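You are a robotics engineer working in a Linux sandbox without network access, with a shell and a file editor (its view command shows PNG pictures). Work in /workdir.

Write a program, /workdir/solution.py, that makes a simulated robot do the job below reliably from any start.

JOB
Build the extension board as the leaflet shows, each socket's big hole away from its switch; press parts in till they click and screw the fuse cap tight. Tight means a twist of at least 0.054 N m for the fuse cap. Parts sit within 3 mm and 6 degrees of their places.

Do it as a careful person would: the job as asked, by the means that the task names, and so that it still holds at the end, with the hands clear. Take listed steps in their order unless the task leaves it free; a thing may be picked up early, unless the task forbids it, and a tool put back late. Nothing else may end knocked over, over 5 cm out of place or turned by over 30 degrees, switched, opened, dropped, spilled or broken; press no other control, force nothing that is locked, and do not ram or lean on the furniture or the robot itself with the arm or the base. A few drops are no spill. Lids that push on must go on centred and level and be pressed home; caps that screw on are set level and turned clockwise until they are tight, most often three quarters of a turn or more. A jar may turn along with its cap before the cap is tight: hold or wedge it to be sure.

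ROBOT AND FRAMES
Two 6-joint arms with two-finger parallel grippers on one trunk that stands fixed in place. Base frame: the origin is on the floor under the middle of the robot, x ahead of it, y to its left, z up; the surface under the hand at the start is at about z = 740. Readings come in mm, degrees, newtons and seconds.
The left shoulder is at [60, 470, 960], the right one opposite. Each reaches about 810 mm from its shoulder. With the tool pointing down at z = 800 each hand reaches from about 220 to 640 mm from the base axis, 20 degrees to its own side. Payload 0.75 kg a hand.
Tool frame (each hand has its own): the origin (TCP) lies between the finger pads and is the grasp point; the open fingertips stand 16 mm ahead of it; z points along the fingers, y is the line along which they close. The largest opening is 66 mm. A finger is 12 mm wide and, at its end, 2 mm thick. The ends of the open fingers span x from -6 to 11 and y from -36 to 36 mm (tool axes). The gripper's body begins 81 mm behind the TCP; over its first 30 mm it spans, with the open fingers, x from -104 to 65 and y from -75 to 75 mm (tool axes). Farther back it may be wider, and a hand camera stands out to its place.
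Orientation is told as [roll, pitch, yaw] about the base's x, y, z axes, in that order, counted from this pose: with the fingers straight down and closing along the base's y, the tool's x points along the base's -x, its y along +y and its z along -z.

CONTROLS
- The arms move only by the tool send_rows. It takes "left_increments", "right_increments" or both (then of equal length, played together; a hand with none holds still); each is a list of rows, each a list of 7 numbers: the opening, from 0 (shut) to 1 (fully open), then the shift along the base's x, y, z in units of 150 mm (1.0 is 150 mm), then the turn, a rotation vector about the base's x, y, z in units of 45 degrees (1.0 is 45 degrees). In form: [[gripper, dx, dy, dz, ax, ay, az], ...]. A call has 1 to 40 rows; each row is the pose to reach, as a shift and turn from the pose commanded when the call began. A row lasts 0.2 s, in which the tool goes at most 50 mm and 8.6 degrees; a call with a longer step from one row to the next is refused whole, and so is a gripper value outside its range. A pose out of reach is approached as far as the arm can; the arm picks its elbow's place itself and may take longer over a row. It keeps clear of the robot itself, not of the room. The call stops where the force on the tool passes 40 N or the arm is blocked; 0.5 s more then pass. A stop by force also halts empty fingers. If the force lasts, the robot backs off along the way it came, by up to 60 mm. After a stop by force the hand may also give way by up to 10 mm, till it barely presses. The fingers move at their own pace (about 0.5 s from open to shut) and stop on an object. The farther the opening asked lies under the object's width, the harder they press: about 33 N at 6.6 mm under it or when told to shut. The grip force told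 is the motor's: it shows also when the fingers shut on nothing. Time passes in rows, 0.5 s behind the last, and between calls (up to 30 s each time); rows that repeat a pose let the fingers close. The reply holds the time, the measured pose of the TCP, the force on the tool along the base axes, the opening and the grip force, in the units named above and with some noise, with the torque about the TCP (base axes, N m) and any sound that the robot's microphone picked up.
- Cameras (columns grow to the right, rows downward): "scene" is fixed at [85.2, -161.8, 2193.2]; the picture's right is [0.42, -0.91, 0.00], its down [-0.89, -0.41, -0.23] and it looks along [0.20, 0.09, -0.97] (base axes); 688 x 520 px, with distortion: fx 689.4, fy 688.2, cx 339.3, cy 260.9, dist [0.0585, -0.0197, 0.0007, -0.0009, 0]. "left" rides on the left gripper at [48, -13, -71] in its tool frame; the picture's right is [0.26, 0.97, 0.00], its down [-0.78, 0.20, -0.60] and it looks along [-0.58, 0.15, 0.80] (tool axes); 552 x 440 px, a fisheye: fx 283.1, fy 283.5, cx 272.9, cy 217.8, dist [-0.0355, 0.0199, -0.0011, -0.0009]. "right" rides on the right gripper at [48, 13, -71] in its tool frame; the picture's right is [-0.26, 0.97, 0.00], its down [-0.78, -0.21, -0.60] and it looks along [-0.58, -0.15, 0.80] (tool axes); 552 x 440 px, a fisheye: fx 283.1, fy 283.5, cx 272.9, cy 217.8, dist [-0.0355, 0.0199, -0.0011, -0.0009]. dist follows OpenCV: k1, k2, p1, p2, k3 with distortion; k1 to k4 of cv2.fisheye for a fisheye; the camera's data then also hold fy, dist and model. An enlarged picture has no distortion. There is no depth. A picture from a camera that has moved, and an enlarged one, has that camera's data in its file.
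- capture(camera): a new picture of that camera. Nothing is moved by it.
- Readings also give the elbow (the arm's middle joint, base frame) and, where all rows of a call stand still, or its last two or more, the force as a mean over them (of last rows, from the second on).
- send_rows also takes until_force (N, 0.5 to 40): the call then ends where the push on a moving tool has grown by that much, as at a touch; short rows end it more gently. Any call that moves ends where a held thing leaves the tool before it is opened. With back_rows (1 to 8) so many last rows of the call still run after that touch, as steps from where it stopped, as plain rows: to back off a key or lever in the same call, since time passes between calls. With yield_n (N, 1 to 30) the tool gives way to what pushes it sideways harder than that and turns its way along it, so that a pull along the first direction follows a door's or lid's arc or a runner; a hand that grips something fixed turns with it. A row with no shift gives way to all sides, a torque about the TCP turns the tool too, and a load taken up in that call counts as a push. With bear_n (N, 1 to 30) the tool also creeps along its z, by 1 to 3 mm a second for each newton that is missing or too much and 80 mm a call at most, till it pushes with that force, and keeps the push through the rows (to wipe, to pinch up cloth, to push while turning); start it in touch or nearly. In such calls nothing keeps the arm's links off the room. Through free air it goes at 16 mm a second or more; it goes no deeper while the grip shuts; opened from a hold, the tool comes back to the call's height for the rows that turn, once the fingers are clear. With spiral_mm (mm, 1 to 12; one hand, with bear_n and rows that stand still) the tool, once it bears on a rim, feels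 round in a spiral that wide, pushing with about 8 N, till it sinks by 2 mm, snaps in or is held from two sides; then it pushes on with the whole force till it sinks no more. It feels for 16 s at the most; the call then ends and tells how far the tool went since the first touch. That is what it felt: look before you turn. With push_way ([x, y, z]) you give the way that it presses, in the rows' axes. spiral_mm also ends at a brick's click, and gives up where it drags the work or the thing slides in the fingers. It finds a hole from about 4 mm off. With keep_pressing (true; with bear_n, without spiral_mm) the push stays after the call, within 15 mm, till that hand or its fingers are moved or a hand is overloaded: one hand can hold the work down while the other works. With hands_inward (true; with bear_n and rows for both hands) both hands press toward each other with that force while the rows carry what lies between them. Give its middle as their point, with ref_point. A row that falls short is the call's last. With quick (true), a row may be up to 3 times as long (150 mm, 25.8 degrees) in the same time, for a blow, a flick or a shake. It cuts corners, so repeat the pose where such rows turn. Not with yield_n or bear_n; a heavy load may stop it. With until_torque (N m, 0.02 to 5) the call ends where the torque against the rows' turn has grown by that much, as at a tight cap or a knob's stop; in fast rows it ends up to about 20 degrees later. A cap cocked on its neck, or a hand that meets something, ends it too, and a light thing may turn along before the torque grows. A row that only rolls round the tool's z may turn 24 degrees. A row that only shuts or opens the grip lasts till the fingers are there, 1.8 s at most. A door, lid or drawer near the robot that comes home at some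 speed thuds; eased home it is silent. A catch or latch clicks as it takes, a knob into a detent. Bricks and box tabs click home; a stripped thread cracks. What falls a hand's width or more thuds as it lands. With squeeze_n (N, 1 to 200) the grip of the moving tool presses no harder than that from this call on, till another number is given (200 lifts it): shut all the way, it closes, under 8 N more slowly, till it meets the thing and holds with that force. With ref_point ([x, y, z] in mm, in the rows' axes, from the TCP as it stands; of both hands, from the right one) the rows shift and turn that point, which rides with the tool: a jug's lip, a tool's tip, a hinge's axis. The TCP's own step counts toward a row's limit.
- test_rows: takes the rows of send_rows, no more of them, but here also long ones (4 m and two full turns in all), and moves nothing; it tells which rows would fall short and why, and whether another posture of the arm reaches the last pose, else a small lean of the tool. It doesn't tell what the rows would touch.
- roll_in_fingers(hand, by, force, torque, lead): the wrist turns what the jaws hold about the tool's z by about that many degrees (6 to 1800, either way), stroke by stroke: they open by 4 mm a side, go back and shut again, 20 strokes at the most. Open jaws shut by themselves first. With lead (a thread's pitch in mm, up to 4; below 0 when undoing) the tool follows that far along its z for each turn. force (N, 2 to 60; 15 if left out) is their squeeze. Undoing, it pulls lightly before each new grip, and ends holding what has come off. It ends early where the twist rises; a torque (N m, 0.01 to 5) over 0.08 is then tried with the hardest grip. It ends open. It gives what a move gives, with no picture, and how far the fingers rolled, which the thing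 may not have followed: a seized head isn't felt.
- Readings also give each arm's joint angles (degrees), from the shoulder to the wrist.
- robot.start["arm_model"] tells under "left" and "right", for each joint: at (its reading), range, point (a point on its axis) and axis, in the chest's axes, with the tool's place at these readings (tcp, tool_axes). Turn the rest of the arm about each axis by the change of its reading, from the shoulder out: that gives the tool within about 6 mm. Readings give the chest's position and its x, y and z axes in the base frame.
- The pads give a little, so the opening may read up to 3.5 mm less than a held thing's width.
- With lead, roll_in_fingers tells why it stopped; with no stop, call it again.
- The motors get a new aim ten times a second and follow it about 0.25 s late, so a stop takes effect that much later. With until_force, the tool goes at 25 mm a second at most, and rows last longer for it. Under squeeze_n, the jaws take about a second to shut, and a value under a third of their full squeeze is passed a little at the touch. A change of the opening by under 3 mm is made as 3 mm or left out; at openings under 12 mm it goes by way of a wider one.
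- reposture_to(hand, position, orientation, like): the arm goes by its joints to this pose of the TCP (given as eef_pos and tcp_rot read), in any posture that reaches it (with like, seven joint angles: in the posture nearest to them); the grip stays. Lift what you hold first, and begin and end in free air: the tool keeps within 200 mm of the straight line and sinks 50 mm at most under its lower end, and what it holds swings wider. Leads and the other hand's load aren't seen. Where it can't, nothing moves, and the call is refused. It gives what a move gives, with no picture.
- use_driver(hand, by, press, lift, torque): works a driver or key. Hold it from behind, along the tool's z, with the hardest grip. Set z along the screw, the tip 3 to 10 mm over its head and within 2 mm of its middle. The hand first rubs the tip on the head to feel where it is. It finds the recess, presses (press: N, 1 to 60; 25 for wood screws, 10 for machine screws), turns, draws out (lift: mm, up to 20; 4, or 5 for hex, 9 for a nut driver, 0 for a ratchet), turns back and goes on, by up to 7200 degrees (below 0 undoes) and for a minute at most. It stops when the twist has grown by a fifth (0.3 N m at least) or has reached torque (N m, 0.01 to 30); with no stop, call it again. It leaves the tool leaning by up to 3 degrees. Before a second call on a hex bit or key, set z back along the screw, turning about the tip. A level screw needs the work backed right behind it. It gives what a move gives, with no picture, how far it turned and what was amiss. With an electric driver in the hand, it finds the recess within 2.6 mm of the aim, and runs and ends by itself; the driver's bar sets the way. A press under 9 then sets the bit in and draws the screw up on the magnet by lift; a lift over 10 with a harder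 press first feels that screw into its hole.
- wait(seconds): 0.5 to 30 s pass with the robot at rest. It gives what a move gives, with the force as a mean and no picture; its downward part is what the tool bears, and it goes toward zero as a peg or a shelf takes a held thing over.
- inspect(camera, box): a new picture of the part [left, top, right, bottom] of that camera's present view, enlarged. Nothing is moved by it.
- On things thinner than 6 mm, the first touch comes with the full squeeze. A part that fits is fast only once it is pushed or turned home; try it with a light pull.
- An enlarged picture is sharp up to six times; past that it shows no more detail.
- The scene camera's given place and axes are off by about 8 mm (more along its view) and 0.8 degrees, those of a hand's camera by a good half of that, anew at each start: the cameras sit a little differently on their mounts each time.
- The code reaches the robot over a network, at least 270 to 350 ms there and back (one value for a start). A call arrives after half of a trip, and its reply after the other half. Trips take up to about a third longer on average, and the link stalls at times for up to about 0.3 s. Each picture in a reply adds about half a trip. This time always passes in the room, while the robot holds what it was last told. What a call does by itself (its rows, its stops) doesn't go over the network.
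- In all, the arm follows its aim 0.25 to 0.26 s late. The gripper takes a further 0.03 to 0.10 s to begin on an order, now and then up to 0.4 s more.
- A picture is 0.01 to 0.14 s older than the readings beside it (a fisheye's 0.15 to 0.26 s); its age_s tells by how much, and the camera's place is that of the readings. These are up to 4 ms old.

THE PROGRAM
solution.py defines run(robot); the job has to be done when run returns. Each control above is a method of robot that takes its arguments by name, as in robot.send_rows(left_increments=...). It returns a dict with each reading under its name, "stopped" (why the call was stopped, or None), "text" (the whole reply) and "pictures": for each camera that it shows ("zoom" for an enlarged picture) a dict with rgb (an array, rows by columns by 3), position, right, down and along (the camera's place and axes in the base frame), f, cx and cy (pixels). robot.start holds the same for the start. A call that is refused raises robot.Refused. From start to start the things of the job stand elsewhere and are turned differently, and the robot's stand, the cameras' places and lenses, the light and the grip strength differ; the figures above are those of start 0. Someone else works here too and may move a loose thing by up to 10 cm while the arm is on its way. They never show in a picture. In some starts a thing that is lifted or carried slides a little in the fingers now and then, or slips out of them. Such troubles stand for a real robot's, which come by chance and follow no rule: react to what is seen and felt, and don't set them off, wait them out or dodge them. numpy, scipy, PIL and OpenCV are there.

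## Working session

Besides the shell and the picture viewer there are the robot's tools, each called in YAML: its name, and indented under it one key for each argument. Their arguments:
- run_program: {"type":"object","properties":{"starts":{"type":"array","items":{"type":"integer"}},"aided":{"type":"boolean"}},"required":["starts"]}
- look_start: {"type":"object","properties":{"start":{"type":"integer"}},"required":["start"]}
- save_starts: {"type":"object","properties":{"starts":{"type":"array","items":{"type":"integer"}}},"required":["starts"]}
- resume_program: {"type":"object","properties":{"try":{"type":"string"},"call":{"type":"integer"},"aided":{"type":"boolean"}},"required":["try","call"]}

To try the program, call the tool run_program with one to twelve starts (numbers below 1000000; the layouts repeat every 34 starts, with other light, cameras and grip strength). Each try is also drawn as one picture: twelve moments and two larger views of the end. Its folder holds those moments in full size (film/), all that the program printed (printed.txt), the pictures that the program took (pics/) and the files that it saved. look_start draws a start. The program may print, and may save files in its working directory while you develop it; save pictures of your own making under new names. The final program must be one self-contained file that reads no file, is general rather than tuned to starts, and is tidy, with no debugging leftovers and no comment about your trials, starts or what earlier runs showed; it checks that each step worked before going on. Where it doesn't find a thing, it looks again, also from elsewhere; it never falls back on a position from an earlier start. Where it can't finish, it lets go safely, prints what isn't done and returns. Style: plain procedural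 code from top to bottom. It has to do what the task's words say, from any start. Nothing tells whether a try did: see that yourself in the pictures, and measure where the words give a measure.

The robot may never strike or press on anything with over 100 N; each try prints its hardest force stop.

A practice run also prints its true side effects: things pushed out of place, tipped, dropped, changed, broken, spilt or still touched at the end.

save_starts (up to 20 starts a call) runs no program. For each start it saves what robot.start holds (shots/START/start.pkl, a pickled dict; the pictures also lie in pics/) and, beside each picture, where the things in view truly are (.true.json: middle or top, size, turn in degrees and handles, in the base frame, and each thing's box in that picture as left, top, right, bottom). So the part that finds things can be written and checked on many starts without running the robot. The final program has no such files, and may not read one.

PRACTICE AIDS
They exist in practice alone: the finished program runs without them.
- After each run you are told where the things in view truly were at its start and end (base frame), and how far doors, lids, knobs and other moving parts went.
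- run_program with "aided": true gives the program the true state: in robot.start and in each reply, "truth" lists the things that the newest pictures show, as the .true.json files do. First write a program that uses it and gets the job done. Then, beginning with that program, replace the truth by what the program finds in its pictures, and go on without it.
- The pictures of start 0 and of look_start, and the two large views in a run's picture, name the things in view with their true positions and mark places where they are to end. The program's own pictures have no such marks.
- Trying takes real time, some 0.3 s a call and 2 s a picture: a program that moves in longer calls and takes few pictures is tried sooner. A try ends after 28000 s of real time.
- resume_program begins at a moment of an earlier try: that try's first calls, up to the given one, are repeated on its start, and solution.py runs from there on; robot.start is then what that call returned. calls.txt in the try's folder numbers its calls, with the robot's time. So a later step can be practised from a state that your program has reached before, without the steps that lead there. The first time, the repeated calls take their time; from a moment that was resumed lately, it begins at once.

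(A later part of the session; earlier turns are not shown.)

```bash
cd /workdir && cat src/55_moving.py src/45_finding.py
```

```text
# ---------------------------------------------------------------- moving

PARKED = {hand: backward(hand, pose(rz(-side * 97) @ DOWN, (30, side * 235, 1010)))
          for hand, side in zip(HANDS, (1, -1))}
ASIDE = {hand: backward(hand, pose(rz(side * 20) @ DOWN, (330, side * 520, 1050))) for hand, side in zip(HANDS, (1, -1))}
HOVER = 50.0
MOST_BIAS = np.array([0.5, 0.45, 0.6, 1.0, 1.0, 1.0])


def follow(world, arm, path, extra=0.0, pressing=False, **options):
    """Takes the joints through a path, leading each by its friction; extra is added to the aims."""
    aims = []
    for q in path:
        arm["way"] = np.clip(arm["way"] + (q - arm["target"]) / 0.1, -1, 1)
        arm["target"] = q
        aims.append(q + lag(q, arm["way"]) + arm["bias"])
    reply = play(world, arm, np.array(aims) + extra, **options)
    if arm["held"] and (arm["opening"] < arm["held width"] / 2 or "left the tool" in reply["text"]):
        thing = arm["held"]
        thing["pose"], thing["state"], arm["held"] = held_pose(arm), "dropped", None
        raise Setback(f"the {thing['kind']} has slipped out of the fingers")
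    if reply["stopped"] and not pressing:
        raise Setback(f"the {arm['hand']} arm was stopped: {reply['stopped']}")
    return reply


def take_bearings(world, arm):
    """After a stop the commanded pose is only roughly known. This settles it; the hand must be in free air."""
    if arm["unsure"]:
        reposture(world, arm, np.clip(arm["joints"] + lag(arm["joints"], 0), LOWEST, HIGHEST))


def resample(arm, corners, step, ease=0):
    """Joint angles along a path with corners, about so many mm apart, the first and last steps shorter."""
    lengths = [0]
    for a, b in zip(corners, corners[1:]):
        tips = apply(true_pose(arm, np.linspace(a, b, 9)), np.zeros((1, 3)))[:, 0]
        turned = max(norm(twist_to(true_pose(arm, a), true_pose(arm, b))[3:]), 0.7 * np.abs(b - a).max())
        lengths.append(lengths[-1] + max(np.linalg.norm(np.diff(tips, axis=0), axis=1).sum(), 6 * turned, 0.01))
    count = int(np.ceil(lengths[-1] / step)) + ease
    speeds = np.minimum(np.minimum(np.arange(count) + 1, count - np.arange(count)), ease + 1)
    stations = np.cumsum(speeds) / speeds.sum() * lengths[-1]
    return np.stack([np.interp(stations, lengths, column) for column in np.array(corners).T], 1)


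def drawn_in(arm, q, up, inward):
    T = shifted(true_pose(arm, q), UP * up - rz(q[0])[:, 0] * inward)
    wanted = joints_for(arm, T)
    wanted[3:] = q[3:] + np.clip(wrap(wanted[3:] - q[3:]), -20, 20)
    return np.clip(wanted, LOWEST + 2, HIGHEST - 2)


def travel(world, arm, goal):
    """Goes to joint angles by the lowest way round that keeps well clear of everything."""
    take_bearings(world, arm)
    maps, points, start = relief(world), hand_points(arm), arm["target"]
    routes = []
    for up, inward in ((0, 0), (30, 0), (70, 20), (120, 50), (90, 120), (170, 140), (150, 230)):
        corners = [start, drawn_in(arm, start, up, inward), drawn_in(arm, goal, up, inward), goal]
        if inward > 40:
            corners[1:-1] = [drawn_in(arm, start, 40, 10), *corners[1:-1], drawn_in(arm, goal, 40, 10)]
        gaps = clearances(maps, true_pose(arm, resample(arm, corners, 8)), points)
        routes.append((np.sum(gaps[2] < 20) + 20 * np.sum(gaps[1] < 8), len(routes), corners))
        if routes[-1][0] == 0:
            break
    arm["bias"] = np.zeros(6)
    return follow(world, arm, resample(arm, min(routes)[2], 40, ease=2))


def straight(arm, T, step):
    """Joint angles along the straight line to a pose, with short steps at both ends."""
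    start = true_pose(arm, arm["target"])
    twist = twist_to(start, T)
    count = int(np.ceil(max(norm(twist[:3]), 6 * norm(twist[3:])) / step)) + 2
    shares = (1 - np.cos(np.arange(1, count + 1) / count * np.pi)) / 2
    return np.clip(joints_for(arm, np.array([nudged(start, twist * share) for share in shares])), LOWEST, HIGHEST)


def glide(world, arm, T, step=10.0, **options):
    return follow(world, arm, straight(arm, T, step), **options)


def relax(world, arm):
    """Aims where the joints are, so that the hand no longer strains against what it touches."""
    arm["target"], arm["way"] = arm["joints"], np.zeros(6)
    follow(world, arm, [arm["target"]], pressing=True)


def rise(world, arm, height=HOVER):
    T = raised(true_pose(arm, arm["target"]), height)
    if glide(world, arm, T, pressing=True)["stopped"]:
        glide(world, arm, T)
    take_bearings(world, arm)


def miss(arm, T, points):
    """How far these points of the tool lie to the side of where they would be at T."""
    return np.linalg.norm((apply(tool_pose(arm), points) - apply(T, points))[:, :2], axis=1).max()


def arrive(world, arm, T, points, tolerance):
    """Comes down onto a pose, each joint moving as it will in the descent, and learns what is amiss."""
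    q = joints_for(arm, T)
    run_up = joints_for(arm, raised(T, 8)) - q
    run_up = np.where(run_up < 0, -1, 1) * np.maximum(np.abs(run_up), 0.4)
    for _ in range(5):
        follow(world, arm, q + run_up * np.array([1, 1, 1, 0.75, 0.5, 0.3, 0.15, 0.05, 0])[:, None])
        if miss(arm, T, points) < tolerance and abs(tool_pose(arm)[2, 3] - T[2, 3]) < 2 * tolerance:
            return True
        arm["bias"] = np.clip(arm["bias"] + 0.8 * (q - arm["joints"]), -MOST_BIAS, MOST_BIAS)
        tolerance *= 1.15
    return False


def sink(world, arm, T, point):
    """Goes straight down till a point of the tool is as low as at T or is held up, and learns what is amiss."""
    for share in (0.75, 1, 1):
        aimed = true_pose(arm, arm["target"])
        left, allowed = (apply(P, point)[2] - apply(T, point)[2] for P in (tool_pose(arm), raised(aimed, 2.5)))
        step = min(left * share, allowed)
        if step < 0.6:
            break
        follow(world, arm, np.linspace(arm["target"], joints_for(arm, raised(aimed, -step)), int(step / 2) + 2)[1:])
    q = joints_for(arm, T)
    arm["bias"], arm["target"] = arm["bias"] + arm["target"] - q, q


def set_grip(world, arm, opening, **options):
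    arm["grip"] = float(np.clip(opening, 0, FULL_OPENING))
    return follow(world, arm, [arm["target"]] * 3, **options)


def is_parked(arm):
    return norm(arm["target"] - PARKED[arm["hand"]]) < 10


def park(world, but=None):
    for hand, arm in world["arms"].items():
        if arm is not but and not is_parked(arm):
            travel(world, arm, PARKED[hand])


ATTITUDES = np.array([rz(way) @ ry(tilt) @ rz(roll - way) @ DOWN for tilt in (0, 15, 30, 45, 60)
                      for way in range(0, 360 if tilt else 1, 20) for roll in range(0, 360, 20)])


def viewpoints(arm, maps, target, distance):
    """Joint angles from which the hand's camera sees a point past the fingers, and each one's line of sight."""
    eye = arm["camera"][:3, 3]
    sight = (np.array([0, 0, 90]) - eye) / norm((0, 0, 90) - eye)
    poses = pose(ATTITUDES, target - ATTITUDES @ (eye + sight * distance))
    q = joints_for(arm, poses)
    fine = np.flatnonzero(leeway(q) > 4)
    fine = fine[clearances(maps[2:], poses[fine], hand_points(arm))[0] > 25]
    return q[fine], ATTITUDES[fine] @ sight


def share_in_sight(arm, tools, points):
    """For each pose of the tool, the share of these points that neither fingers nor held part hide from its camera."""
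    lens = {"f": 100, "centre": np.array([130, 90]), "pose": arm["camera"]}
    hiding = [(solid(finger_faces(arm["opening"])), np.eye(4))]
    hiding += [(MODELS[arm["held"]["kind"]], arm["in hand"])] if arm["held"] else []
    free = np.pad(draw(lens, hiding, (0, 0, 260, 180))[1] == 0, 1)
    pixels = np.clip(project(lens, apply(inv(tools), points))[0] + 1, 0, (261, 181)).astype(int)
    return free[pixels[..., 1], pixels[..., 0]].mean(1)


def bring_camera(world, points, distance, sights=(-UP,)):
    """Brings an empty hand to where it sees these points, about along one of these lines; None if none can."""
    maps, choices = relief(world), []
    for arm in [arm for arm in world["arms"].values() if not arm["held"]]:
        for far in (distance, distance + 70):
            q, lines = viewpoints(arm, maps, np.mean(points, 0), far)
            costs = np.arccos(np.minimum((lines @ np.transpose(sights)).max(1), 1)) / DEG + (far - distance) / 4
            costs += 12 * is_parked(arm) - 60 * share_in_sight(arm, true_pose(arm, q), points)
            choices += [(costs.min(), arm, q[costs.argmin()])] if len(q) else []
    if not choices:
        return None
    _, arm, q = min(choices, key=lambda choice: choice[0])
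    park(world, but=arm)
    travel(world, arm, q)
    return arm
# ---------------------------------------------------------------- finding things on the table

COUNTS = {kind: 4 if kind in ("socket", "switch") else 1 for kind in MODELS}
LEAFLET_WIDTH = 430
STANDING = ("loose", "seated")
ROUND = ("holder", "lamp", "fuse", "cap")
PLATES = ("frame", "cover")
LONG = (*RAIL_PLACES, *PLATES)
# How each kind can rest: (tilt, turn about its own axis before the tilt), the usual way first.
RESTS = {kind: [(0, 0)] for kind in MODELS} | {kind: [(0, 0), (81.6, 90)] for kind in RAIL_PLACES} | {
    "switch": [(82.9, 0), (0, 0), (81.1, 90), (180, 0)],
    "charger": [(82.9, 0), (0, 0), (81.1, 90), (180, 0)],
    "socket": [(0, 0), (180, 0), (76, 0), (76, 180), (81.1, 90), (81.1, -90)],
    "surge guard": [(0, 0), (90, 0), (90, 90)],
    "holder": [(90, 0), (0, 0)], "lamp": [(90, 0), (0, 0), (180, 0)], "fuse": [(90, 0)], "cap": [(0, 0), (90, 0)]}


def bounds(kind):
    points = MODELS[kind]["points"]
    return points.min(0), points.max(0)


def middle(kind):
    return np.mean(bounds(kind), 0)


def resting(kind, rest):
    """The pose of a part that rests on z = 0, with its middle over the origin."""
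    R = ry(rest[0]) @ rz(rest[1])
    lowest = 0 if kind == "frame" else (MODELS[kind]["points"] @ R[2]).min()
    return pose(R, (*-(R @ middle(kind))[:2], -lowest))


def centre_of(thing):
    return apply(thing["pose"], middle(thing["kind"]))


def tint(rgb):
    """How colours differ from the bare table's, in brightness and in hue."""
    return (np.sqrt(rgb / COLOURS["table"]) - 1).astype(np.float32) @ OPPONENT


def sharpened(contrast):
    """Weakens what has soft edges, as shadows have."""
    return contrast - 0.7 * cv2.GaussianBlur(contrast, (0, 0), 3, borderType=cv2.BORDER_CONSTANT)


def table_spot(view, pixel):
    eye = view["pose"][:3, 3]
    return eye[:2] - (pixel - view["centre"])[..., ::-1] * (eye[2] - TABLE) / view["f"]


def add_contrast(view):
    """Takes the light and the table's own colour out of a top view, and marks the table's top in it."""
    size = view["rgb"].shape[1::-1]
    small = cv2.resize(view["smooth"], None, fx=1 / 6, fy=1 / 6, interpolation=cv2.INTER_AREA) + 1
    covered = cv2.resize(view["covered"] * 1.0, small.shape[1::-1], interpolation=cv2.INTER_AREA) > 0.99
    table = np.median(small[covered], 0)
    covered &= np.linalg.norm(tint(small / table * COLOURS["table"])[..., 1:], axis=2) < 0.1
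    for tolerance in (0.3, 0.15, 0.1, 0.07):
        bare = (covered & (np.linalg.norm(tint(small / table * COLOURS["table"]), axis=2) < tolerance))[..., None]
        table = ((cv2.GaussianBlur(small * bare, (0, 0), 8) + 1e-3 * table)
                 / (cv2.GaussianBlur(np.float32(bare), (0, 0), 8)[..., None] + 1e-3))
    top = cv2.convexHull(cv2.findNonZero(cv2.morphologyEx(np.uint8(bare), cv2.MORPH_OPEN, np.ones((5, 5)))))
    view["on table"] = cv2.fillConvexPoly(np.zeros(size[::-1], np.uint8), top * 6 + 3, 1)
    view["contrast"] = tint(view["smooth"] / cv2.resize(table, size) * COLOURS["table"]) * view["covered"][..., None]
    return view


def template(view, model, T, border):
    """A part's expected contrast, the pixels that count (it and a border), and their window."""
    pixels = project(view, apply(T, model["points"]))[0]
    window = (*(pixels.min(0) - border - 1).astype(int), *(pixels.max(0) + border + 2).astype(int))
    _, faces, colours, _, _ = draw(view, [(model, T)], window)
    mask = cv2.dilate(np.float32(faces > 0), cv2.getStructuringElement(cv2.MORPH_ELLIPSE, (2 * border + 1,) * 2))
    return cv2.GaussianBlur(tint(colours)[faces], (0, 0), 0.8) * mask[..., None], mask, window


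def crop(image, window):
    x0, y0, x1, y1 = window
    return cv2.warpAffine(image, np.float32([[1, 0, -x0], [0, 1, -y0]]), (int(x1 - x0), int(y1 - y0)),
                          flags=cv2.INTER_NEAREST)


def likeness(view, model, T):
    """1 where the view shows just this part in this pose, 0 where it shows bare table."""
    expected, mask, window = template(view, model, T, 3)
    seen = crop(view["contrast"], window) * mask[..., None]
    expected *= np.maximum(crop(np.float32(view["covered"]), window), 0.5)[..., None]
    return 2 * np.sum(seen * expected) / (np.sum(seen ** 2) + np.sum(expected ** 2))


def candidates(view, model, rest, yaws):
    """Poses at which templates of a part in this resting pose match the view, the best first."""
    size = np.ptp(model["points"], axis=0)
    scale = 4 if size[1] > 100 else 3 if size[0] > 100 else 2
    contrast = sharpened(cv2.resize(view["contrast"], None, fx=1 / scale, fy=1 / scale, interpolation=cv2.INTER_AREA))
    coarse = {"f": view["f"] / scale, "centre": (view["centre"] + 0.5) / scale - 0.5, "pose": view["pose"]}
    energy = (contrast ** 2).sum(2)
    allowed = cv2.resize(cv2.erode(view["on table"], np.ones((13, 13))), energy.shape[::-1],
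                         interpolation=cv2.INTER_NEAREST)
    cell = int(coarse["f"] * min(8 / size[2], 0.5))
    found = []
    for v in range(0, energy.shape[0], cell):
        for u in range(0, energy.shape[1], cell):
            shape = np.array(energy[v:v + cell, u:u + cell].shape[::-1])
            if (energy * allowed)[max(v - 8, 0):v + cell + 8, max(u - 8, 0):u + cell + 8].max() < 0.05:
                continue
            spot = table_spot(coarse, (u, v) + shape // 2)
            scores = []
            for yaw in yaws:
                expected, mask, window = template(coarse, model, at(*spot, TABLE, yaw) @ rest, 2)
                expected = sharpened(expected) * mask[..., None]
                window = window + np.r_[-(shape // 2), shape - 1 - shape // 2]
                cross = cv2.matchTemplate(crop(contrast, window), expected, cv2.TM_CCORR)
                power = cv2.matchTemplate(crop(energy, window), mask, cv2.TM_CCORR)
                scores.append(2 * cross / (power + np.sum(expected ** 2)))
            best = np.max(scores, 0) * allowed[v:v + cell, u:u + cell]
            for row, column in np.argwhere((best > 0.3) & (best == cv2.dilate(best, np.ones((9, 9))))):
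                spot = table_spot(coarse, np.array([u + column, v + row]))
                yaw = yaws[np.argmax([score[row, column] for score in scores])]
                found.append((best[row, column], at(*spot, TABLE, yaw) @ rest))
    return [T for _, T in sorted(found, key=lambda match: -match[0])]


def lookalikes(kind, T):
    """This pose and those that look much like it."""
    if kind == "socket":
        return list(T @ pose(rz([0, 90, 180, 270])))
    if kind == "block":
        return list(T @ pose(rz([0, 180])))
    if kind in ("charger", "switch") and abs(T[2, 2]) < 0.7:
        pivot = pose(p=apply(T, (0, 0, 8 if kind == "charger" else 22)))
        return [T, pivot @ pose(rz(180)) @ inv(pivot) @ T]
    return [T]


def matches(view, kind, model, rest, count):
    """The best few places of a part in a view, fitted to the edges there: (merit, pose) for each."""
    size = np.ptp(model["points"], axis=0)
    yaws = np.arange(0, 180 if kind in (*RAIL_PLACES, "surge guard") and rest[0] == 0 else 360,
                     360 if kind in ROUND and rest[0] % 180 == 0 else 15 if size[0] < 100 else 3 if size[1] < 20 else 6)
    tried = []
    for T in candidates(view, model, resting(kind, rest), yaws):
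        if len(tried) < count and all(norm((T - other)[:3, 3]) > size[0] / 5 + 4 for other in tried):
            tried.append(T)
    fits = [refine(view, model, T, T, spread((5, 5, 2), (1, 1, 8)), reaches=(6, 3, 2))
            for rough in tried for T in lookalikes(kind, rough)]
    if size[0] > 100:
        fits += [locate(view, model, T, spread((3, 3, 1), (0.6, 0.6, 2)), reaches=(3, 2)) for T in tried]
    return [((likeness(view, model, fit["pose"]) + fit["score"]) / 2, fit["pose"]) for fit in fits if fit]


def settled(kind, T, eye):
    """The nearest pose in which a part rests on the table, along the line of sight."""
    rest = min((resting(kind, rest) for rest in RESTS[kind]), key=lambda rest: rest_error(kind, rest, T))
    centre, height = apply(T, middle(kind)), TABLE + apply(rest, middle(kind))[2]
    centre = eye + (centre - eye) * (height - eye[2]) / (centre[2] - eye[2])
    if kind in ROUND:
        yaw = heading(T[:3, 2]) if abs(rest[2, 2]) < 0.5 else 0
    else:
        yaw = heading((T[:3, :3] @ rest[:3, :3].T)[:, 0])
    return at(*centre[:2], TABLE, yaw) @ rest


def rest_error(kind, rest, T):
    return abs(rest[2, 2] - T[2, 2]) if kind in ROUND else norm(rest[2, :3] - T[2, :3])


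def cover_up(view, outline):
    """Blanks what is explained already, so that no other part is found in it."""
    hull = cv2.convexHull(np.rint(outline).astype(np.int32))
    cv2.fillConvexPoly(view["contrast"], hull, (0, 0, 0))
    cv2.polylines(view["contrast"], [hull], True, (0, 0, 0), 3)


def silhouette(view, thing):
    return project(view, apply(thing["pose"], MODELS[thing["kind"]]["points"]))[0]


def find_leaflet(view):
    """The middle of the leaflet's foot, with x pointing behind it: the nearest long edge with light behind."""
    light = cv2.blur(view["contrast"][..., 0], (5, 1))
    edge = np.float32(np.roll(light, 2, 0) - np.roll(light, -2, 0) > 0.06)
    lines = []
    for yaw in np.arange(-20, 20, 0.5):
        x, y = np.mgrid[540:820, -500:800]
        spots = apply(at(0, 0, TABLE, yaw), np.stack([x, y, 0 * x], -1))
        cover = cv2.blur(cv2.remap(edge, project(view, spots)[0].astype(np.float32), None, cv2.INTER_NEAREST),
                         (LEAFLET_WIDTH, 1), borderType=cv2.BORDER_CONSTANT)
        lines += [(cover[k].max(), at(0, 0, TABLE, yaw) @ at(x[k, 0], y[0, cover[k].argmax()], 0))
                  for k in np.argsort(-cover.max(1))[:12]]
    best = max(cover for cover, _ in lines)
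    if best < 0.5:
        raise Setback("the leaflet isn't to be seen")
    return min((foot for cover, foot in lines if cover > 0.92 * best), key=lambda foot: foot[0, 3])


def fence_off(world, view):
    """Nothing is looked for at the wall, nor on or behind the leaflet, which shows all the parts."""
    side = LEAFLET_WIDTH / 2
    leaflet = apply(world["leaflet"], [(x, y, z) for x, z in ((5, 0), (400, 0), (75, 140)) for y in (-side, side)])
    wall = box_corners((0, world["wall"] - 20, TABLE), (1000, world["wall"] + 500, TABLE))
    for outline in (leaflet, wall):
        cv2.fillConvexPoly(view["on table"], cv2.convexHull(np.rint(project(view, outline)[0]).astype(np.int32)), 0)


def find_things(view, wanted, rests=1):
    """Finds up to so many of each kind, in so many ways of resting. Large kinds could hide small ones."""
    found = []
    for kinds in (["shell"], ["cover", "frame", "block"], [*RAIL_PLACES, "socket"],
                  ["surge guard", "switch", "holder", "charger", "lamp", "cap"], ["fuse"]):
        ranked = [(merit, T, kind, likeness(view, MODELS[kind], T))
                  for kind in kinds if wanted.get(kind) for rest in RESTS[kind][:rests]
                  for merit, T in matches(view, kind, MODELS[kind], rest, wanted[kind] + 11)]
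        for merit, T, kind, whole in sorted(ranked, key=lambda match: -match[0]):
            lacking = sum(thing["kind"] == kind for thing in found) < wanted[kind]
            if lacking and merit > (0.55 if kind == "shell" else 0.6) and likeness(view, MODELS[kind], T) > whole - 0.1:
                found.append({"kind": kind, "pose": settled(kind, T, view["pose"][:3, 3]), "state": "loose",
                              "doubted": merit < 0.8, "merit": merit})
                cover_up(view, silhouette(view, found[-1]))
    return found
```

```bash
cd /workdir && cat src/30_arms.py src/50_clearance.py src/40_looking.py; cat dev/dbg.py | head -80; cat dev/lg.py
```

```text
# ---------------------------------------------------------------- the arms
# Joint angles are those that the motors read. An arm's calibration turns them into true poses.
# The joints are soft, so a motor's aim has to lead the joint by its friction, sag and load.

SHOULDERS = {"left": np.array([60.0, 470.0, 960.0]), "right": np.array([60.0, -470.0, 960.0])}
UPPER_ARM = np.array([59.55, 0.0, 300.0])
FOREARM, WRIST = 300.0, 199.8
DOWN = np.diag([-1.0, 1.0, -1.0])
LOWEST = np.array([-165.0, -25.0, 20.0, -130.0, 16.0, -166.0])
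HIGHEST = np.array([165.0, 71.5, 165.0, 130.0, 119.0, 166.0])
STIFFNESS = np.array([43.0, 265.0, 227.0, 10.0, 37.0, 10.0])
FULL_OPENING = 66.0


def forward(hand, q):
    R = rz(q[..., 0]) @ ry(q[..., 1])
    p = SHOULDERS[hand] + R @ UPPER_ARM
    R = R @ ry(q[..., 2])
    p = p + R[..., 2] * FOREARM
    R = R @ rz(q[..., 3]) @ ry(q[..., 4]) @ rz(q[..., 5])
    return pose(R, p + R[..., 2] * WRIST)


def backward(hand, T):
    """The joint angles for a pose, with the elbow up; the arm is stretched if it is too far."""
    wrist = T[..., :3, 3] - T[..., :3, 2] * WRIST - SHOULDERS[hand]
    upper, crank = np.hypot(UPPER_ARM[0], UPPER_ARM[2]), np.arctan2(UPPER_ARM[0], UPPER_ARM[2])
    cosine = np.clip(((wrist ** 2).sum(-1) - upper ** 2 - FOREARM ** 2) / (2 * upper * FOREARM), -1, 1)
    bend = np.arccos(cosine)
    lean = (np.arctan2(np.hypot(wrist[..., 0], wrist[..., 1]), wrist[..., 2]) - crank
            - np.arctan2(FOREARM * np.sin(bend), upper + FOREARM * cosine))
    q = [heading(wrist), lean / DEG, (bend + crank) / DEG]
    M = ry(-q[1] - q[2]) @ rz(-q[0]) @ T[..., :3, :3]
    return np.stack(q + [heading(M[..., 2]), np.arccos(np.clip(M[..., 2, 2], -1, 1)) / DEG,
                         heading(M[..., 2, :2] * (-1, 1))], -1)


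def leeway(q):
    """How far the joint angles lie within their ranges."""
    return np.minimum(q - LOWEST, HIGHEST - q).min(-1)


def true_pose(arm, q):
    return arm["foot"] @ forward(arm["hand"], q + arm["offsets"])


def tool_pose(arm):
    return true_pose(arm, arm["joints"])


def held_pose(arm):
    return tool_pose(arm) @ arm["in hand"]


def joints_for(arm, T):
    return backward(arm["hand"], inv(arm["foot"]) @ T) - arm["offsets"]


def lag(q, way):
    """By how much the aims lead the joints while these move this way (-1 to 1 for each)."""
    load = 0.84 * np.sin((q[1] + 11) * DEG) + 0.62 * np.sin((q[1] + q[2]) * DEG)
    load += 0.07 * (ry(q[1] + q[2]) @ rz(q[3]) @ ry(q[4]))[0, 2]
    friction = np.array([0.15, 0.15 + 0.6 * abs(load), 0.36, 0.17, 0.21, 0.1])
    return np.array([0, -0.03 - load, -0.42, 0, 0, 0]) + friction * way


def strain(arm, q, point, force):
    """By how much the aims lead the joints while this point of the tool pushes with a force."""
    local = apply(inv(true_pose(arm, q)), point)
    motion = (apply(true_pose(arm, q + np.eye(6) * 0.01), local[None])[:, 0] - point) / (10 * DEG)
    return motion @ force / STIFFNESS / DEG


def given_pose(picture):
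    axes = np.array([picture["right"], picture["down"], picture["along"]]).T
    return pose(Rotation.from_matrix(axes).as_matrix(), picture["position"])


def read_pose(reply, hand):
    roll, pitch, yaw = reply[hand + "_tcp_rot"]
    return pose(rz(yaw) @ ry(pitch) @ rx(roll) @ DOWN, reply[hand + "_eef_pos"])


def take_readings(world, reply):
    for hand, arm in world["arms"].items():
        arm["joints"] = backward(hand, read_pose(reply, hand))
        arm["opening"] = reply[hand + "_opening"]
        arm["force"] = np.array(reply[hand + "_wrist_force"])
    return reply


def new_arm(start, hand):
    lens = start["pictures"][hand]
    return {"hand": hand, "offsets": np.zeros(6), "foot": np.eye(4), "lens error": np.eye(4), "lens": lens,
            "camera": inv(read_pose(start, hand)) @ given_pose(lens),
            "bias": np.zeros(6), "grip": FULL_OPENING, "held": None, "clicks": 0}


def reposture(world, arm, q):
    """Goes to joint angles through free air. Afterwards the commanded pose is known again."""
    T = forward(arm["hand"], q)
    sign = -1 if arm["hand"] == "left" else 1
    reply = world["robot"].reposture_to(
        hand=arm["hand"], position=T[:3, 3].tolist(),
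        orientation=Rotation.from_matrix(T[:3, :3] @ DOWN).as_euler("xyz", degrees=True).tolist(),
        like=[float(angle) for angle in (sign * q[0], q[1], 0, q[2], sign * q[3], q[4], sign * q[5])])
    arm.update(aim=q, target=q, way=np.zeros(6), unsure=False)
    return take_readings(world, reply)


def play(world, arm, aims, **options):
    """Sends the motors through these aims, one to a row or more where the step is long."""
    hand = arm["hand"]
    path = [arm["aim"]]
    for q in aims:
        count = 1
        while True:
            steps = np.linspace(path[-1], q, count + 1)
            poses = forward(hand, steps)
            twists = [twist_to(A, B) for A, B in zip(poses, poses[1:])]
            longest = max(max(norm(twist[:3]) / 46, norm(twist[3:]) / 8.2) for twist in twists)
            if longest <= 1:
                break
            count = max(count + 1, int(count * longest))
        path += list(steps[1:])
    for first in range(0, len(path) - 1, 40):
        poses = forward(hand, np.array(path[first:first + 41]))
        rows = [[arm["grip"] / FULL_OPENING, *(twist_to(poses[0], T) / np.repeat((150, 45), 3)).tolist()]
                for T in poses[1:]]
        reply = take_readings(world, world["robot"].send_rows(**{hand + "_increments": rows}, **options))
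        arm["aim"] = path[first + len(rows)]
        arm["clicks"] += reply["text"].count("snap")
        if reply["stopped"] or "out of reach" in reply["text"]:
            arm.update(aim=arm["joints"], target=arm["joints"], way=np.zeros(6), unsure=True)
            break
    return reply


# ---------------------------------------------------------------- keeping clear of things
# The room is a map of heights with cells of 1 mm. What clears it stays clear when raised.

MAP_LOW, MAP_SIZE = np.array([100, -720]), np.array([820, 1600])
MARGINS = (2, 5, 10)
OVERHEAD = {"f": 1e6, "centre": np.zeros(2),
            "pose": pose(np.array([[0, 1, 0], [1, 0, 0], [0, 0, -1.0]]), (*MAP_LOW, TABLE + 1e6))}


def frame_points(x0, x1, y0, y1, z, spacing):
    """Points along the sides of a level rectangle."""
    corners = level(rectangle(x1 - x0, y1 - y0, (x0 + x1) / 2, (y0 + y1) / 2), z)
    return np.vstack([np.linspace(a, b, int(norm(b - a) / spacing) + 1, endpoint=False)
                      for a, b in zip(corners, np.roll(corners, 1, 0))])


def finger_points(heights, spacing):
    """Points on both fingers when they are shut."""
    half = np.vstack([frame_points(*(np.interp(-z, -FINGER[:, 0], FINGER[:, k]) for k in (1, 2, 3, 4)), z, spacing)
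                      for z in heights]) + (0, 0.01, 0)
    return np.vstack([half, half * (1, -1, 1)])


FINGERTIP = np.array([2.8, 0, 16])
TIP_POINTS = finger_points((16, 12, 8, 3, -3, -9, -14), 7)
ROOT_POINTS = finger_points((-24, -35, -50, -65), 20)
BODY_POINTS = np.vstack([frame_points(*section, 18) for section in (
    (-35, 30, -75, 75, -81), (-35, 30, -75, 75, -115), (30, 66, -34, 34, -70), (30, 66, -34, 34, -97),
    (-104, -70, -23, 23, -88), (-117, -70, -23, 23, -108), (-110, -60, -23, 23, -135),
    (-40, 40, -40, 40, -160), (-40, 40, -45, 45, -210))])


def opened(points, opening):
    return points + np.sign(points[:, 1:2]) * (0, opening / 2, 0)


def room_heights(world):
    """The table, the robot's stand, the wall and the leaflet."""
    x, y = np.ogrid[:MAP_SIZE[0], :MAP_SIZE[1]]
    x, y = x + MAP_LOW[0], y + MAP_LOW[1]
    heights = np.full(MAP_SIZE, TABLE, np.float32)
    stand = np.mean([apply(arm["foot"], SHOULDERS[hand]) for hand, arm in world["arms"].items()], 0)
    heights[(x < stand[0] + 118) & (np.abs(y - stand[1]) < 620)] = 834
    heights[np.hypot(x - stand[0], np.abs(y - stand[1]) - 470) < 115] = 940
    foot = world["leaflet"]
    behind, along = ((x - foot[0, 3]) * foot[0, k] + (y - foot[1, 3]) * foot[1, k] for k in (0, 1))
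    sheet = (behind > -6) & (np.abs(along) < LEAFLET_WIDTH / 2 + 15)
    heights[sheet] = TABLE + np.minimum((behind[sheet] + 10) / np.tan(27 * DEG), 280)
    heights[:, y[0] > world["wall"]] = 2000
    return heights


def relief(world, without=()):
    """The heights of the room and its things, grown sideways by each of the margins."""
    things = [(MODELS[thing["kind"]], thing["pose"]) for thing in world["things"]
              if thing["state"] in STANDING and not any(thing is other for other in without)]
    nearness = draw(OVERHEAD, things, (0, 0, *MAP_SIZE[::-1]))[0].astype(float)
    heights = np.maximum(world["room"], TABLE + 1e6 - 1 / np.maximum(nearness, 1e-9)).astype(np.float32)
    maps = []
    for step in np.diff((0, *MARGINS)):
        heights = cv2.dilate(heights, cv2.getStructuringElement(cv2.MORPH_ELLIPSE, (2 * int(step) + 1,) * 2))
        maps.append(heights)
    return maps


def clearances(maps, poses, points):
    """For each map and each pose, how high the lowest of these points stays above the map."""
    gaps = np.zeros((len(maps), len(poses)), np.float32)
    points = points.T.astype(np.float32)
    for first in range(0, len(poses), 2000):
        T = poses[first:first + 2000].astype(np.float32)
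        x, y, z = (T[:, k, :3] @ points + T[:, k, 3:] for k in range(3))
        cells = (np.clip((x + np.float32(0.5 - MAP_LOW[0])).astype(np.int32), 0, MAP_SIZE[0] - 1) * MAP_SIZE[1]
                 + np.clip((y + np.float32(0.5 - MAP_LOW[1])).astype(np.int32), 0, MAP_SIZE[1] - 1))
        for k, heights in enumerate(maps):
            gaps[k, first:first + 2000] = (z - heights.take(cells)).min(1)
    return gaps


def near_stand(arm, q, points):
    """True where the robot, by its own reckoning, would not let these points come so near to its stand."""
    X = apply(forward(arm["hand"], q), points)
    return ((X[..., 0] < 183) & (X[..., 2] < 840)).any(-1)


def hand_points(arm):
    """Points on the whole hand and on what it holds."""
    points = [opened(TIP_POINTS, arm["opening"]), opened(ROOT_POINTS, arm["opening"]), BODY_POINTS]
    if arm["held"]:
        low, high = bounds(arm["held"]["kind"])
        points += [apply(arm["in hand"], frame_points(low[0], high[0], low[1], high[1], z, 12))
                   for z in (low[2], high[2])]
    return np.vstack(points)


# ---------------------------------------------------------------- pictures

def make_picture(rgb, f, centre, T):
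    return {"rgb": rgb, "f": f, "centre": np.asarray(centre, float), "pose": T,
            "smooth": cv2.GaussianBlur(rgb.astype(np.float32), (0, 0), 1.0)}


def enlarge(world, camera, lens, points, largest):
    """Enlarged pictures that hold these points (camera frame), each of so many pixels' width at most."""
    points = points[points[:, 2] > NEAR]
    if not len(points):
        return []
    slopes = points[:, :2] / points[:, 2:]
    radius = np.linalg.norm(slopes, axis=1, keepdims=True) + 1e-9
    if camera == "scene":
        slopes = slopes * (1 + lens["dist"][0] * np.minimum(radius, 1) ** 2)
    else:
        slopes = slopes * np.arctan(radius) / radius
    pixels = slopes * lens["f"] + (lens["cx"], lens["cy"])
    size = np.array(lens["rgb"].shape[1::-1])
    low, high = np.maximum(pixels.min(0), 0), np.minimum(pixels.max(0), size)
    if (high - low < 12).any():
        return []
    xs, ys = (np.linspace(a, b - 12, int((b - a) / largest) + 2).astype(int).tolist() for a, b in zip(low, high))
    zooms = [world["robot"].inspect(camera=camera, box=[x0, y0, x1 + 12, y1 + 12])["pictures"]["zoom"]
             for x0, x1 in zip(xs, xs[1:]) for y0, y1 in zip(ys, ys[1:])]
    return [make_picture(zoom["rgb"], zoom["f"], (zoom["cx"] - 0.5, zoom["cy"] - 0.5), given_pose(zoom))
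            for zoom in zooms]


def lens_matrix(picture):
    (cx, cy), f = picture["centre"], picture["f"]
    return np.array([[f, 0, cx], [0, f, cy], [0, 0, 1]]) @ picture["pose"][:3, :3].T


def joined(pictures, view, size):
    """Pictures that were taken from one place, as another view from there of this width and height."""
    total, weight = np.zeros((*size[::-1], 3), np.float32), np.zeros(size[::-1], np.float32)
    for picture in pictures:
        H = lens_matrix(view) @ np.linalg.inv(lens_matrix(picture))
        inner = np.pad(np.ones(np.array(picture["rgb"].shape[:2]) - 4, np.uint8), 2)
        share = cv2.warpPerspective(cv2.distanceTransform(inner, cv2.DIST_L1, 3) ** 2, H, size.tolist())
        total += cv2.warpPerspective(picture["rgb"], H, size.tolist()) * share[..., None]
        weight += share
    view = make_picture((total / (weight[..., None] + 1e-6)).astype(np.uint8), view["f"], view["centre"], view["pose"])
    return {**view, "covered": weight > 0.5}


def panorama(pictures):
    axes = Rotation.from_matrix([picture["pose"][:3, :3] for picture in pictures]).mean().as_matrix()
    rays = np.vstack([np.linalg.solve(lens_matrix(picture) @ axes, np.c_[
        picture["centre"] + [(1, 0), (-1, 0), (0, 1), (0, -1)] * picture["centre"], np.ones(4)].T).T
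                      for picture in pictures])
    slopes = np.clip(rays[:, :2] / rays[:, 2:], -1.3, 1.3)
    f = min(pictures[0]["f"], 1000 / np.ptp(slopes, axis=0).max())
    view = {"f": f, "centre": -slopes.min(0) * f, "pose": pose(axes, pictures[-1]["pose"][:3, 3])}
    return joined(pictures, view, (np.ptp(slopes, axis=0) * f).astype(int))


def hand_picture(world, arm, points, largest=330):
    pictures = enlarge(world, arm["hand"], arm["lens"], apply(inv(tool_pose(arm) @ arm["camera"]), points), largest)
    if not pictures:
        raise Setback(f"the {arm['hand']} camera doesn't look at the work")
    picture = panorama(pictures) if len(pictures) > 1 else pictures[0]
    read = forward(arm["hand"], arm["joints"])
    creep = picture["pose"][:3, 3] - apply(read, arm["camera"][:3, 3])
    arm["joints"] = backward(arm["hand"], shifted(read, creep))
    picture["mounted"] = inv(forward(arm["hand"], arm["joints"])) @ picture["pose"]
    picture["pose"] = tool_pose(arm) @ arm["lens error"] @ picture["mounted"]
    return picture


def fingers(arm):
    """The fingers as a thing that hides others."""
    return solid(finger_faces(arm["opening"])), tool_pose(arm)


def surroundings(kind, T, margin):
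    low, high = bounds(kind)
    return apply(T, box_corners(low - margin, high + margin))


def box_corners(low, high):
    return np.array([(x, y, z) for x in (low[0], high[0]) for y in (low[1], high[1]) for z in (low[2], high[2])])


def top_view(pictures, low, high):
    """Joins pictures that were taken from one place into a view straight down, a pixel to a mm of table."""
    eye = pictures[0]["pose"][:3, 3]
    view = {"f": eye[2] - TABLE, "centre": (np.array(high) - eye[:2])[::-1],
            "pose": pose(np.array([[0, -1, 0], [-1, 0, 0], [0, 0, -1.0]]), eye)}
    return joined(pictures, view, np.subtract(high, low).astype(int)[::-1])


WORK_LOW, WORK_HIGH = (150, -580), (810, 800)


def scene_tiles(world):
    lens, tiles = world["robot"].start["pictures"]["scene"], []
    xs, ys = np.linspace(WORK_LOW[0], WORK_HIGH[0], 3), np.linspace(WORK_LOW[1], WORK_HIGH[1], 5)
    for x0, x1 in zip(xs, xs[1:]):
        for y0, y1 in zip(ys, ys[1:]):
            corners = box_corners((x0 - 10, y0 - 10, TABLE), (x1 + 10, y1 + 10, TABLE))
            tiles += enlarge(world, "scene", lens, apply(inv(given_pose(lens)), corners), 1000)
    return tiles


def off(world,arm,place): 
    P=inv(world['board']['pose']@place)@held_pose(arm);return np.r_[P[:3,3],rotvec(P[:3,:3])]
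def cstate(world,arm,place,sg):
    F=FEET[arm['held']['kind']];a,b=F['size'];guide=F['guide']
    M=inv(world['board']['pose']@place)@held_pose(arm);c=np.r_[sg*(a,b)/2,0]
    p=apply(M,c)-c
    return np.r_[p[:2]*np.sign(sg)*np.sign(F['spare']),guide-p[2],rotvec(M[:3,:3])]
_scene_tiles=scene_tiles
def scene_tiles(world):
    tiles=_scene_tiles(world)
    if not os.path.exists('tiles.pkl'): pickle.dump([{k:v for k,v in t.items() if k!='smooth'} for t in tiles],open('tiles.pkl','wb'))
    return tiles
import sys,re
run,step=sys.argv[1],sys.argv[2]
skip=int(sys.argv[3]) if len(sys.argv)>3 else 0;n=int(sys.argv[4]) if len(sys.argv)>4 else 60
pat=sys.argv[5] if len(sys.argv)>5 else '.'
t=open('runs/%s/log.txt'%run).read()
t=t.split('===== %s '%step)[1].split('=====')[0] if step!='-' else t.split('=====')[0]
L=[l for l in t.split('\n') if not re.search('CHECKPOINT|corners',l) and re.search(pat,l)]
for l in L[skip:skip+n]:
    l=re.sub(r'-?\d+\.\d\d+',lambda m:'%.1f'%float(m.group()) if abs(float(m.group()))>1 else ('%.2f'%float(m.group())).replace('0.','.'),l)
    l=re.sub(r'\s+',' ',l.replace('array','').replace(',','').replace('(','').replace(')','')).replace('[ ','[').replace(' ]',']')
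    print(l[:150])
print(len(L),'lines')
```

```bash
cd /workdir && python3 dev/lg.py 051_start7 16 0 90 '.'
```

```text
cover 
[985] plan cover right True 0.2 56.8 66 [494.1 -288.3 740.] [428.6 20.1 789.7] tilts [10 10] 
[991] look cover 0.9 [-1.1 .74 .31 -.04 .25 0.] #221
[994] at grasp [-3.4 -0.8 -.91 -.42 .32 -.15] [-1. -0.5 2.] 
[995] shut 56.0 56.8 [-2.7 -.23 -1.9 -.23 .01 -.19] [-3.4 -1.8 3.7] 
[997] in hand cover [.48 .98 .89] [-0.5 .64 -.71 -.21 0. -.18] #222
[997] aside [0 0 10] 2.4 
[1002] in hand cover [.98 .91 .85] [-0.5 .64 -.71 -.21 0. -.18] #223
[1002] board .95 [-0.2 .75 -.49 -.08 .05 -.05] #224
[1009] above [1 1] [-2.4 -3.6 -6.8 -6.7 9.0 -.08] 
[1011] dipped [-1.9 -3.8 1.4 -6.7 9.0 -.03] [1.4 0.7 0.8] 
[1012] stage [-.24 -3.3 4.2 -7.2 9.0 -.42] [-7.5 -10.8 0.4] 
[1013] stage [.47 -.87 2.4 -7.0 0.2 -0.3] [-7.9 -12.4 0.5] 
[1014] stage [8.9 4.5 1.1 -6.8 .75 0.4] [7.5 9.2 -1.5] 
[1015] stage [9.3 4.7 .18 -3.8 1.3 -.04] [9.5 11.5 0.1] 
[1016] stage [10.5 4.5 -2.0 -.35 1.2 -.07] [8.2 10.5 0.9] 
[1021] in hand cover [.52 0.9 0.8] [-.39 .67 -.69 -.54 .93 -.12] #225
[1021] in? 24.9 [-12.4 -3.8 20.0 .19 2.3 -.16] 
[1022] aside [0 0 10] 2.5 
[1027] in hand cover [.22 .89 .84] [-1.4 .57 3.2 .14 1.1 0.4] #226
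[1027] board .95 [.07 .03 0.5 .23 .23 .01] #227
[1031] above [1 1] [-3.3 -3.5 -1.4 -7.1 8.8 .12] 
[1033] dipped [-3.9 -2.7 5.0 -7.2 8.7 -.04] [-0.8 -0.4 1.5] 
[1034] stage [-.03 -3.7 5.3 -7.3 8.8 -.16] [-8.5 -10.8 0.4] 
[1035] stage [.41 .46 1.8 -7.0 .64 .27] [-6.6 -8.3 0.8] 
[1036] stage [12.4 3.0 -18.2 -5.7 2.3 .71] [-9.7 -11.9 4.7] 
[1041] in hand cover [.57 .92 .88] [-1.5 .62 3.0 .02 -.09 .36] #228
[1041] in? 50.9 [-12.9 -3.6 43.7 -5.4 1.4 .67] 
[1042] aside [80 -120 40] 2.4 
[1047] in hand cover [.32 .96 .91] [-.46 1.1 1.3 -2.5 4.2 -.18] #229
[1047] board .95 [-1.7 -1.2 -1.4 .06 -.04 .17] #230
[1051] above [1 1] [-3.1 -2.5 -1.2 -7.2 9.1 .14] 
[1054] dipped [-2.7 -3.1 3.2 -7.2 9.1 .35] [0.6 1.8 0.6] 
[1055] stage [.54 -1.8 3.2 -7.5 9.1 -.56] [-6. -8.3 -1.1] 
[1056] stage [-1.9 4.8 -10.5 -6.2 2.3 .92] [-3.6 -4. 3.3] 
[1061] in hand cover [.28 .83 0.8] [-1.1 .34 1.2 -1.9 3.3 .16] #231
[1061] in? 50.7 [.72 -6.5 40.7 -6.3 2.3 1.0] 
[1062] aside [-80 -120 10] 2.4 
[1067] in hand cover [.22 .23 .85] [-0. 1.2 .01 -4.6 7.6 -.36] #232
[1067] board .88 [.29 .49 .74 -.23 -.39 -0.1] #233
[1074] above [-1 1] [46.7 32.5 -12. -6.4 -8.2 -.27] 
[1075] dipped [46.4 32.8 -12.2 -6.2 -8.3 -.01] [-1.3 -1.7 0.8] 
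[1076] stage [51.8 26.7 -10.7 -6.5 -8.4 -.37] [-0.4 0.2 0.7] 
[1081] in hand cover [.17 .15 .38] [.77 .61 .01 -6.2 20.9 -.44] #234
[1081] in? 67.0 [52.8 -28.7 42.3 -6.8 -9.2 -.47] 
Setback: the cover doesn't go in.
[1088] in hand cover [.14 .08 0.4] [-1.4 1.3 3.4 -5.8 27.0 -.16] #235
[1090] put down [.49 .06 1.0 -.12 -.23 .37] [-1.7 -1.6 14.3] 
[1104] look cover .93 [.22 .83 .55 -.14 0.2 .69] #236
[1104] plan cover right True 0.2 56.8 66 [433.0 -299.5 740.5] [427.1 20.2 789.1] tilts [10 10] 
[1109] look cover .93 [-.47 .23 .38 -.13 .05 -.08] #237
[1113] at grasp [.15 1.3 .71 .09 -.15 .03] [0.1 0.1 2.3] 
[1114] shut 56.0 56.8 [.06 1.6 .41 .03 -.24 -.06] [0.1 0.1 4.8] 
[1116] in hand cover [.38 .97 .91] [-.52 .77 -.24 -0.2 -.28 0.1] #238
[1116] aside [0 -80 40] 2.4 
[1121] in hand cover [.81 .92 .85] [-.41 .58 -.12 -.31 -.18 .03] #239
[1121] board .99 [-.45 -0.2 .29 .11 .01 .09] #240
[1125] above [1 1] [-3.5 -2.1 -2.5 -7.0 9.1 -.02] 
[1127] dipped [-2.8 -2.5 3.1 -7.0 9.1 0.] [1.3 0.4 2.1] 
[1128] stage [-.36 -.93 3.5 -7.5 8.9 -.54] [-8.6 -10.3 -0.9] 
[1129] stage [0.6 -.99 6.4 -7.5 -.14 .02] [-6.8 -10.6 -1.1] 
[1130] stage [5.4 3.2 1.1 -6.8 .82 .29] [10. 11. -1.1] 
[1131] stage [9.1 6.3 -.61 -4.1 .91 .02] [7.7 10.4 -0.5] 
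[1136] in hand cover [.63 .85 .82] [-.51 .49 -0.3 -.27 -.62 0.2] #241
[1136] in? 22.5 [-9.6 -6.5 18.3 -4.1 .46 -.15] 
[1137] aside [0 0 40] 2.4 
[1142] in hand cover [.87 .91 .85] [-.63 0.6 -.48 -.44 -.71 .15] #242
[1142] board .91 [.26 .73 .08 .03 .19 .06] #243
[1147] above [1 1] [-3.0 -2.3 -3.0 -7. 9.1 -.07] 
[1149] dipped [-1.7 -3.4 2.8 -6.8 9.2 .13] [1.8 1. 1.] 
[1150] stage [-.84 -1.9 5.9 -7.3 9.0 -1.1] [-7.4 -10.6 0.] 
[1151] stage [2.2 -5.0 .62 -6.9 0.9 -0.6] [-7.8 -10.1 1.6] 
[1152] stage [8.2 2.1 2.7 -6.7 .92 .57] [7.8 7.6 -1.6] 
[1153] stage [9.8 5.2 .75 -3.7 1.1 -0.] [9.3 10.1 0.4] 
[1154] stage [10.2 6.0 -1.1 .06 1.4 -.18] [8.8 11.3 1.5] 
[1159] in hand cover [.65 0.9 .84] [-.59 .74 -1.0 -.93 -.22 .31] #244
[1159] in? 21.4 [-11.1 -5.5 16.8 .61 2.0 -.46] 
[1160] aside [-120 -120 40] 2.4 
[1165] in hand cover [.99 .93 .87] [-.59 .74 -1.0 -.93 -.22 .31] #245
[1165] board .87 [0.2 .41 .11 -.11 -.34 .08] #246
[1169] above [1 1] [-3.5 -3.6 -3.2 -6.8 9.1 .08] 
[1171] dipped [-2.4 -3.4 3.7 -6.7 9.2 0.1] [1. 0.6 1.5] 
[1172] stage [-.44 -2.0 6.0 -7.3 8.8 -.41] [-7.7 -10.5 0.1] 
[1173] stage [.21 -.31 8.3 -7.2 .04 .03] [-7. -9.7 -0.1] 
[1174] stage [13.8 .77 -19.7 -5.7 2.2 0.6] [-1. -0.4 2.8] 
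[1179] in hand cover [.81 .89 .85] [-.47 .87 -1.4 -1.1 -.33 .29] #247
[1179] in? 56.0 [-15.5 -.65 46.4 -5.1 2.6 .52] 
[1180] aside [-120 -120 40] 2.4 
[1185] in hand cover [.26 .93 .89] [.07 .86 -1.1 -1.7 4.1 .26] #248
[1185] board .89 [-.26 .07 .12 .04 -0.1 0.1] #249
132 lines
```

```bash
cd /workdir && ls runs/051_start7 | head -20; ls runs/051_start7 | wc -l; sed -n 1,60p dev/dbg.py | head -5; grep -n "class Counted" -A32 solution.py; sed -n 1025,1042p runs/051_start7/calls.txt | cut -c1-260
```

```text
calls.txt
ck_above0.pkl
ck_above1.pkl
ck_above10.pkl
ck_above11.pkl
ck_above12.pkl
ck_above13.pkl
ck_above14.pkl
ck_above15.pkl
ck_above16.pkl
ck_above2.pkl
ck_above3.pkl
ck_above4.pkl
ck_above5.pkl
ck_above6.pkl
ck_above7.pkl
ck_above8.pkl
ck_above9.pkl
ck_cal.pkl
ck_done0.pkl
560
def off(world,arm,place): 
    P=inv(world['board']['pose']@place)@held_pose(arm);return np.r_[P[:3,3],rotvec(P[:3,:3])]
def cstate(world,arm,place,sg):
    F=FEET[arm['held']['kind']];a,b=F['size'];guide=F['guide']
    M=inv(world['board']['pose']@place)@held_pose(arm);c=np.r_[sg*(a,b)/2,0]
2295:class Counted:
2296-    def __init__(s,robot,calls=0): s.r=robot;s.calls=calls;s.start=robot.start;s.Refused=robot.Refused;s.last=robot.start
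2297-    def __getattr__(s,name):
2298-        def f(**k):
2299-            r=getattr(s.r,name)(**k);s.calls+=1;s.last=r
2300-            extra=[l for l in r['text'].split('\n') if l.split(':')[0].replace('left_','').replace('right_','') not in KNOWN and 'joints allow' not in l and name!='inspect']
2301-            if extra: log('[%d] ROBOT'%s.calls,name,' | '.join(extra)[:400])
2302-            return r
2303-        return f
2304-def checkpoint(world,name):
2305-    pickle.dump({**{k:v for k,v in world.items() if k not in('robot','room','table')},'table':np.packbits(world['table']),'calls':world['robot'].calls,'start':{'pictures':{'scene':world['robot'].start['pictures']['scene']}}},open('ck_%s.pkl'%name,'wb'))
2306-    log('CHECKPOINT',name,world['robot'].calls)
2307-def restore(robot,f):
2308-    w=pickle.load(open(f,'rb'));w['robot']=Counted(robot,w['calls']);w['robot'].start=w['start'];TRACE['world']=w
2309-    w['table']=np.unpackbits(w['table']).reshape(MAP_SIZE)>0;w['room']=room_heights(w);take_readings(w,robot.start);return w
2310-def off(world,arm,place): 
2311-    P=inv(world['board']['pose']@place)@held_pose(arm);return np.r_[P[:3,3],rotvec(P[:3,:3])]
2312-def cstate(world,arm,place,sg):
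2313-    F=FEET[arm['held']['kind']];a,b=F['size'];guide=F['guide']
2314-    M=inv(world['board']['pose']@place)@held_pose(arm);c=np.r_[sg*(a,b)/2,0]
2315-    p=apply(M,c)-c
2316-    return np.r_[p[:2]*np.sign(sg)*np.sign(F['spare']),guide-p[2],rotvec(M[:3,:3])]
2317-_scene_tiles=scene_tiles
2318-def scene_tiles(world):
2319-    tiles=_scene_tiles(world)
2320-    if not os.path.exists('tiles.pkl'): pickle.dump([{k:v for k,v in t.items() if k!='smooth'} for t in tiles],open('tiles.pkl','wb'))
2321-    return tiles
1025 2134.7 s inspect
1026 2135.2 s inspect
1027 2135.8 s inspect
1028 2139.5 s send_rows
1029 2141.9 s send_rows
1030 2144.5 s send_rows
1031 2147.2 s send_rows
1032 2148.5 s send_rows
1033 2149.9 s send_rows
1034 2151.6 s send_rows
1035 2153.3 s send_rows
1036 2155.0 s send_rows
1037 2156.2 s send_rows
1038 2156.5 s inspect
1039 2157.1 s inspect
1040 2157.7 s inspect
1041 2158.2 s inspect
1042 2161.0 s send_rows
```

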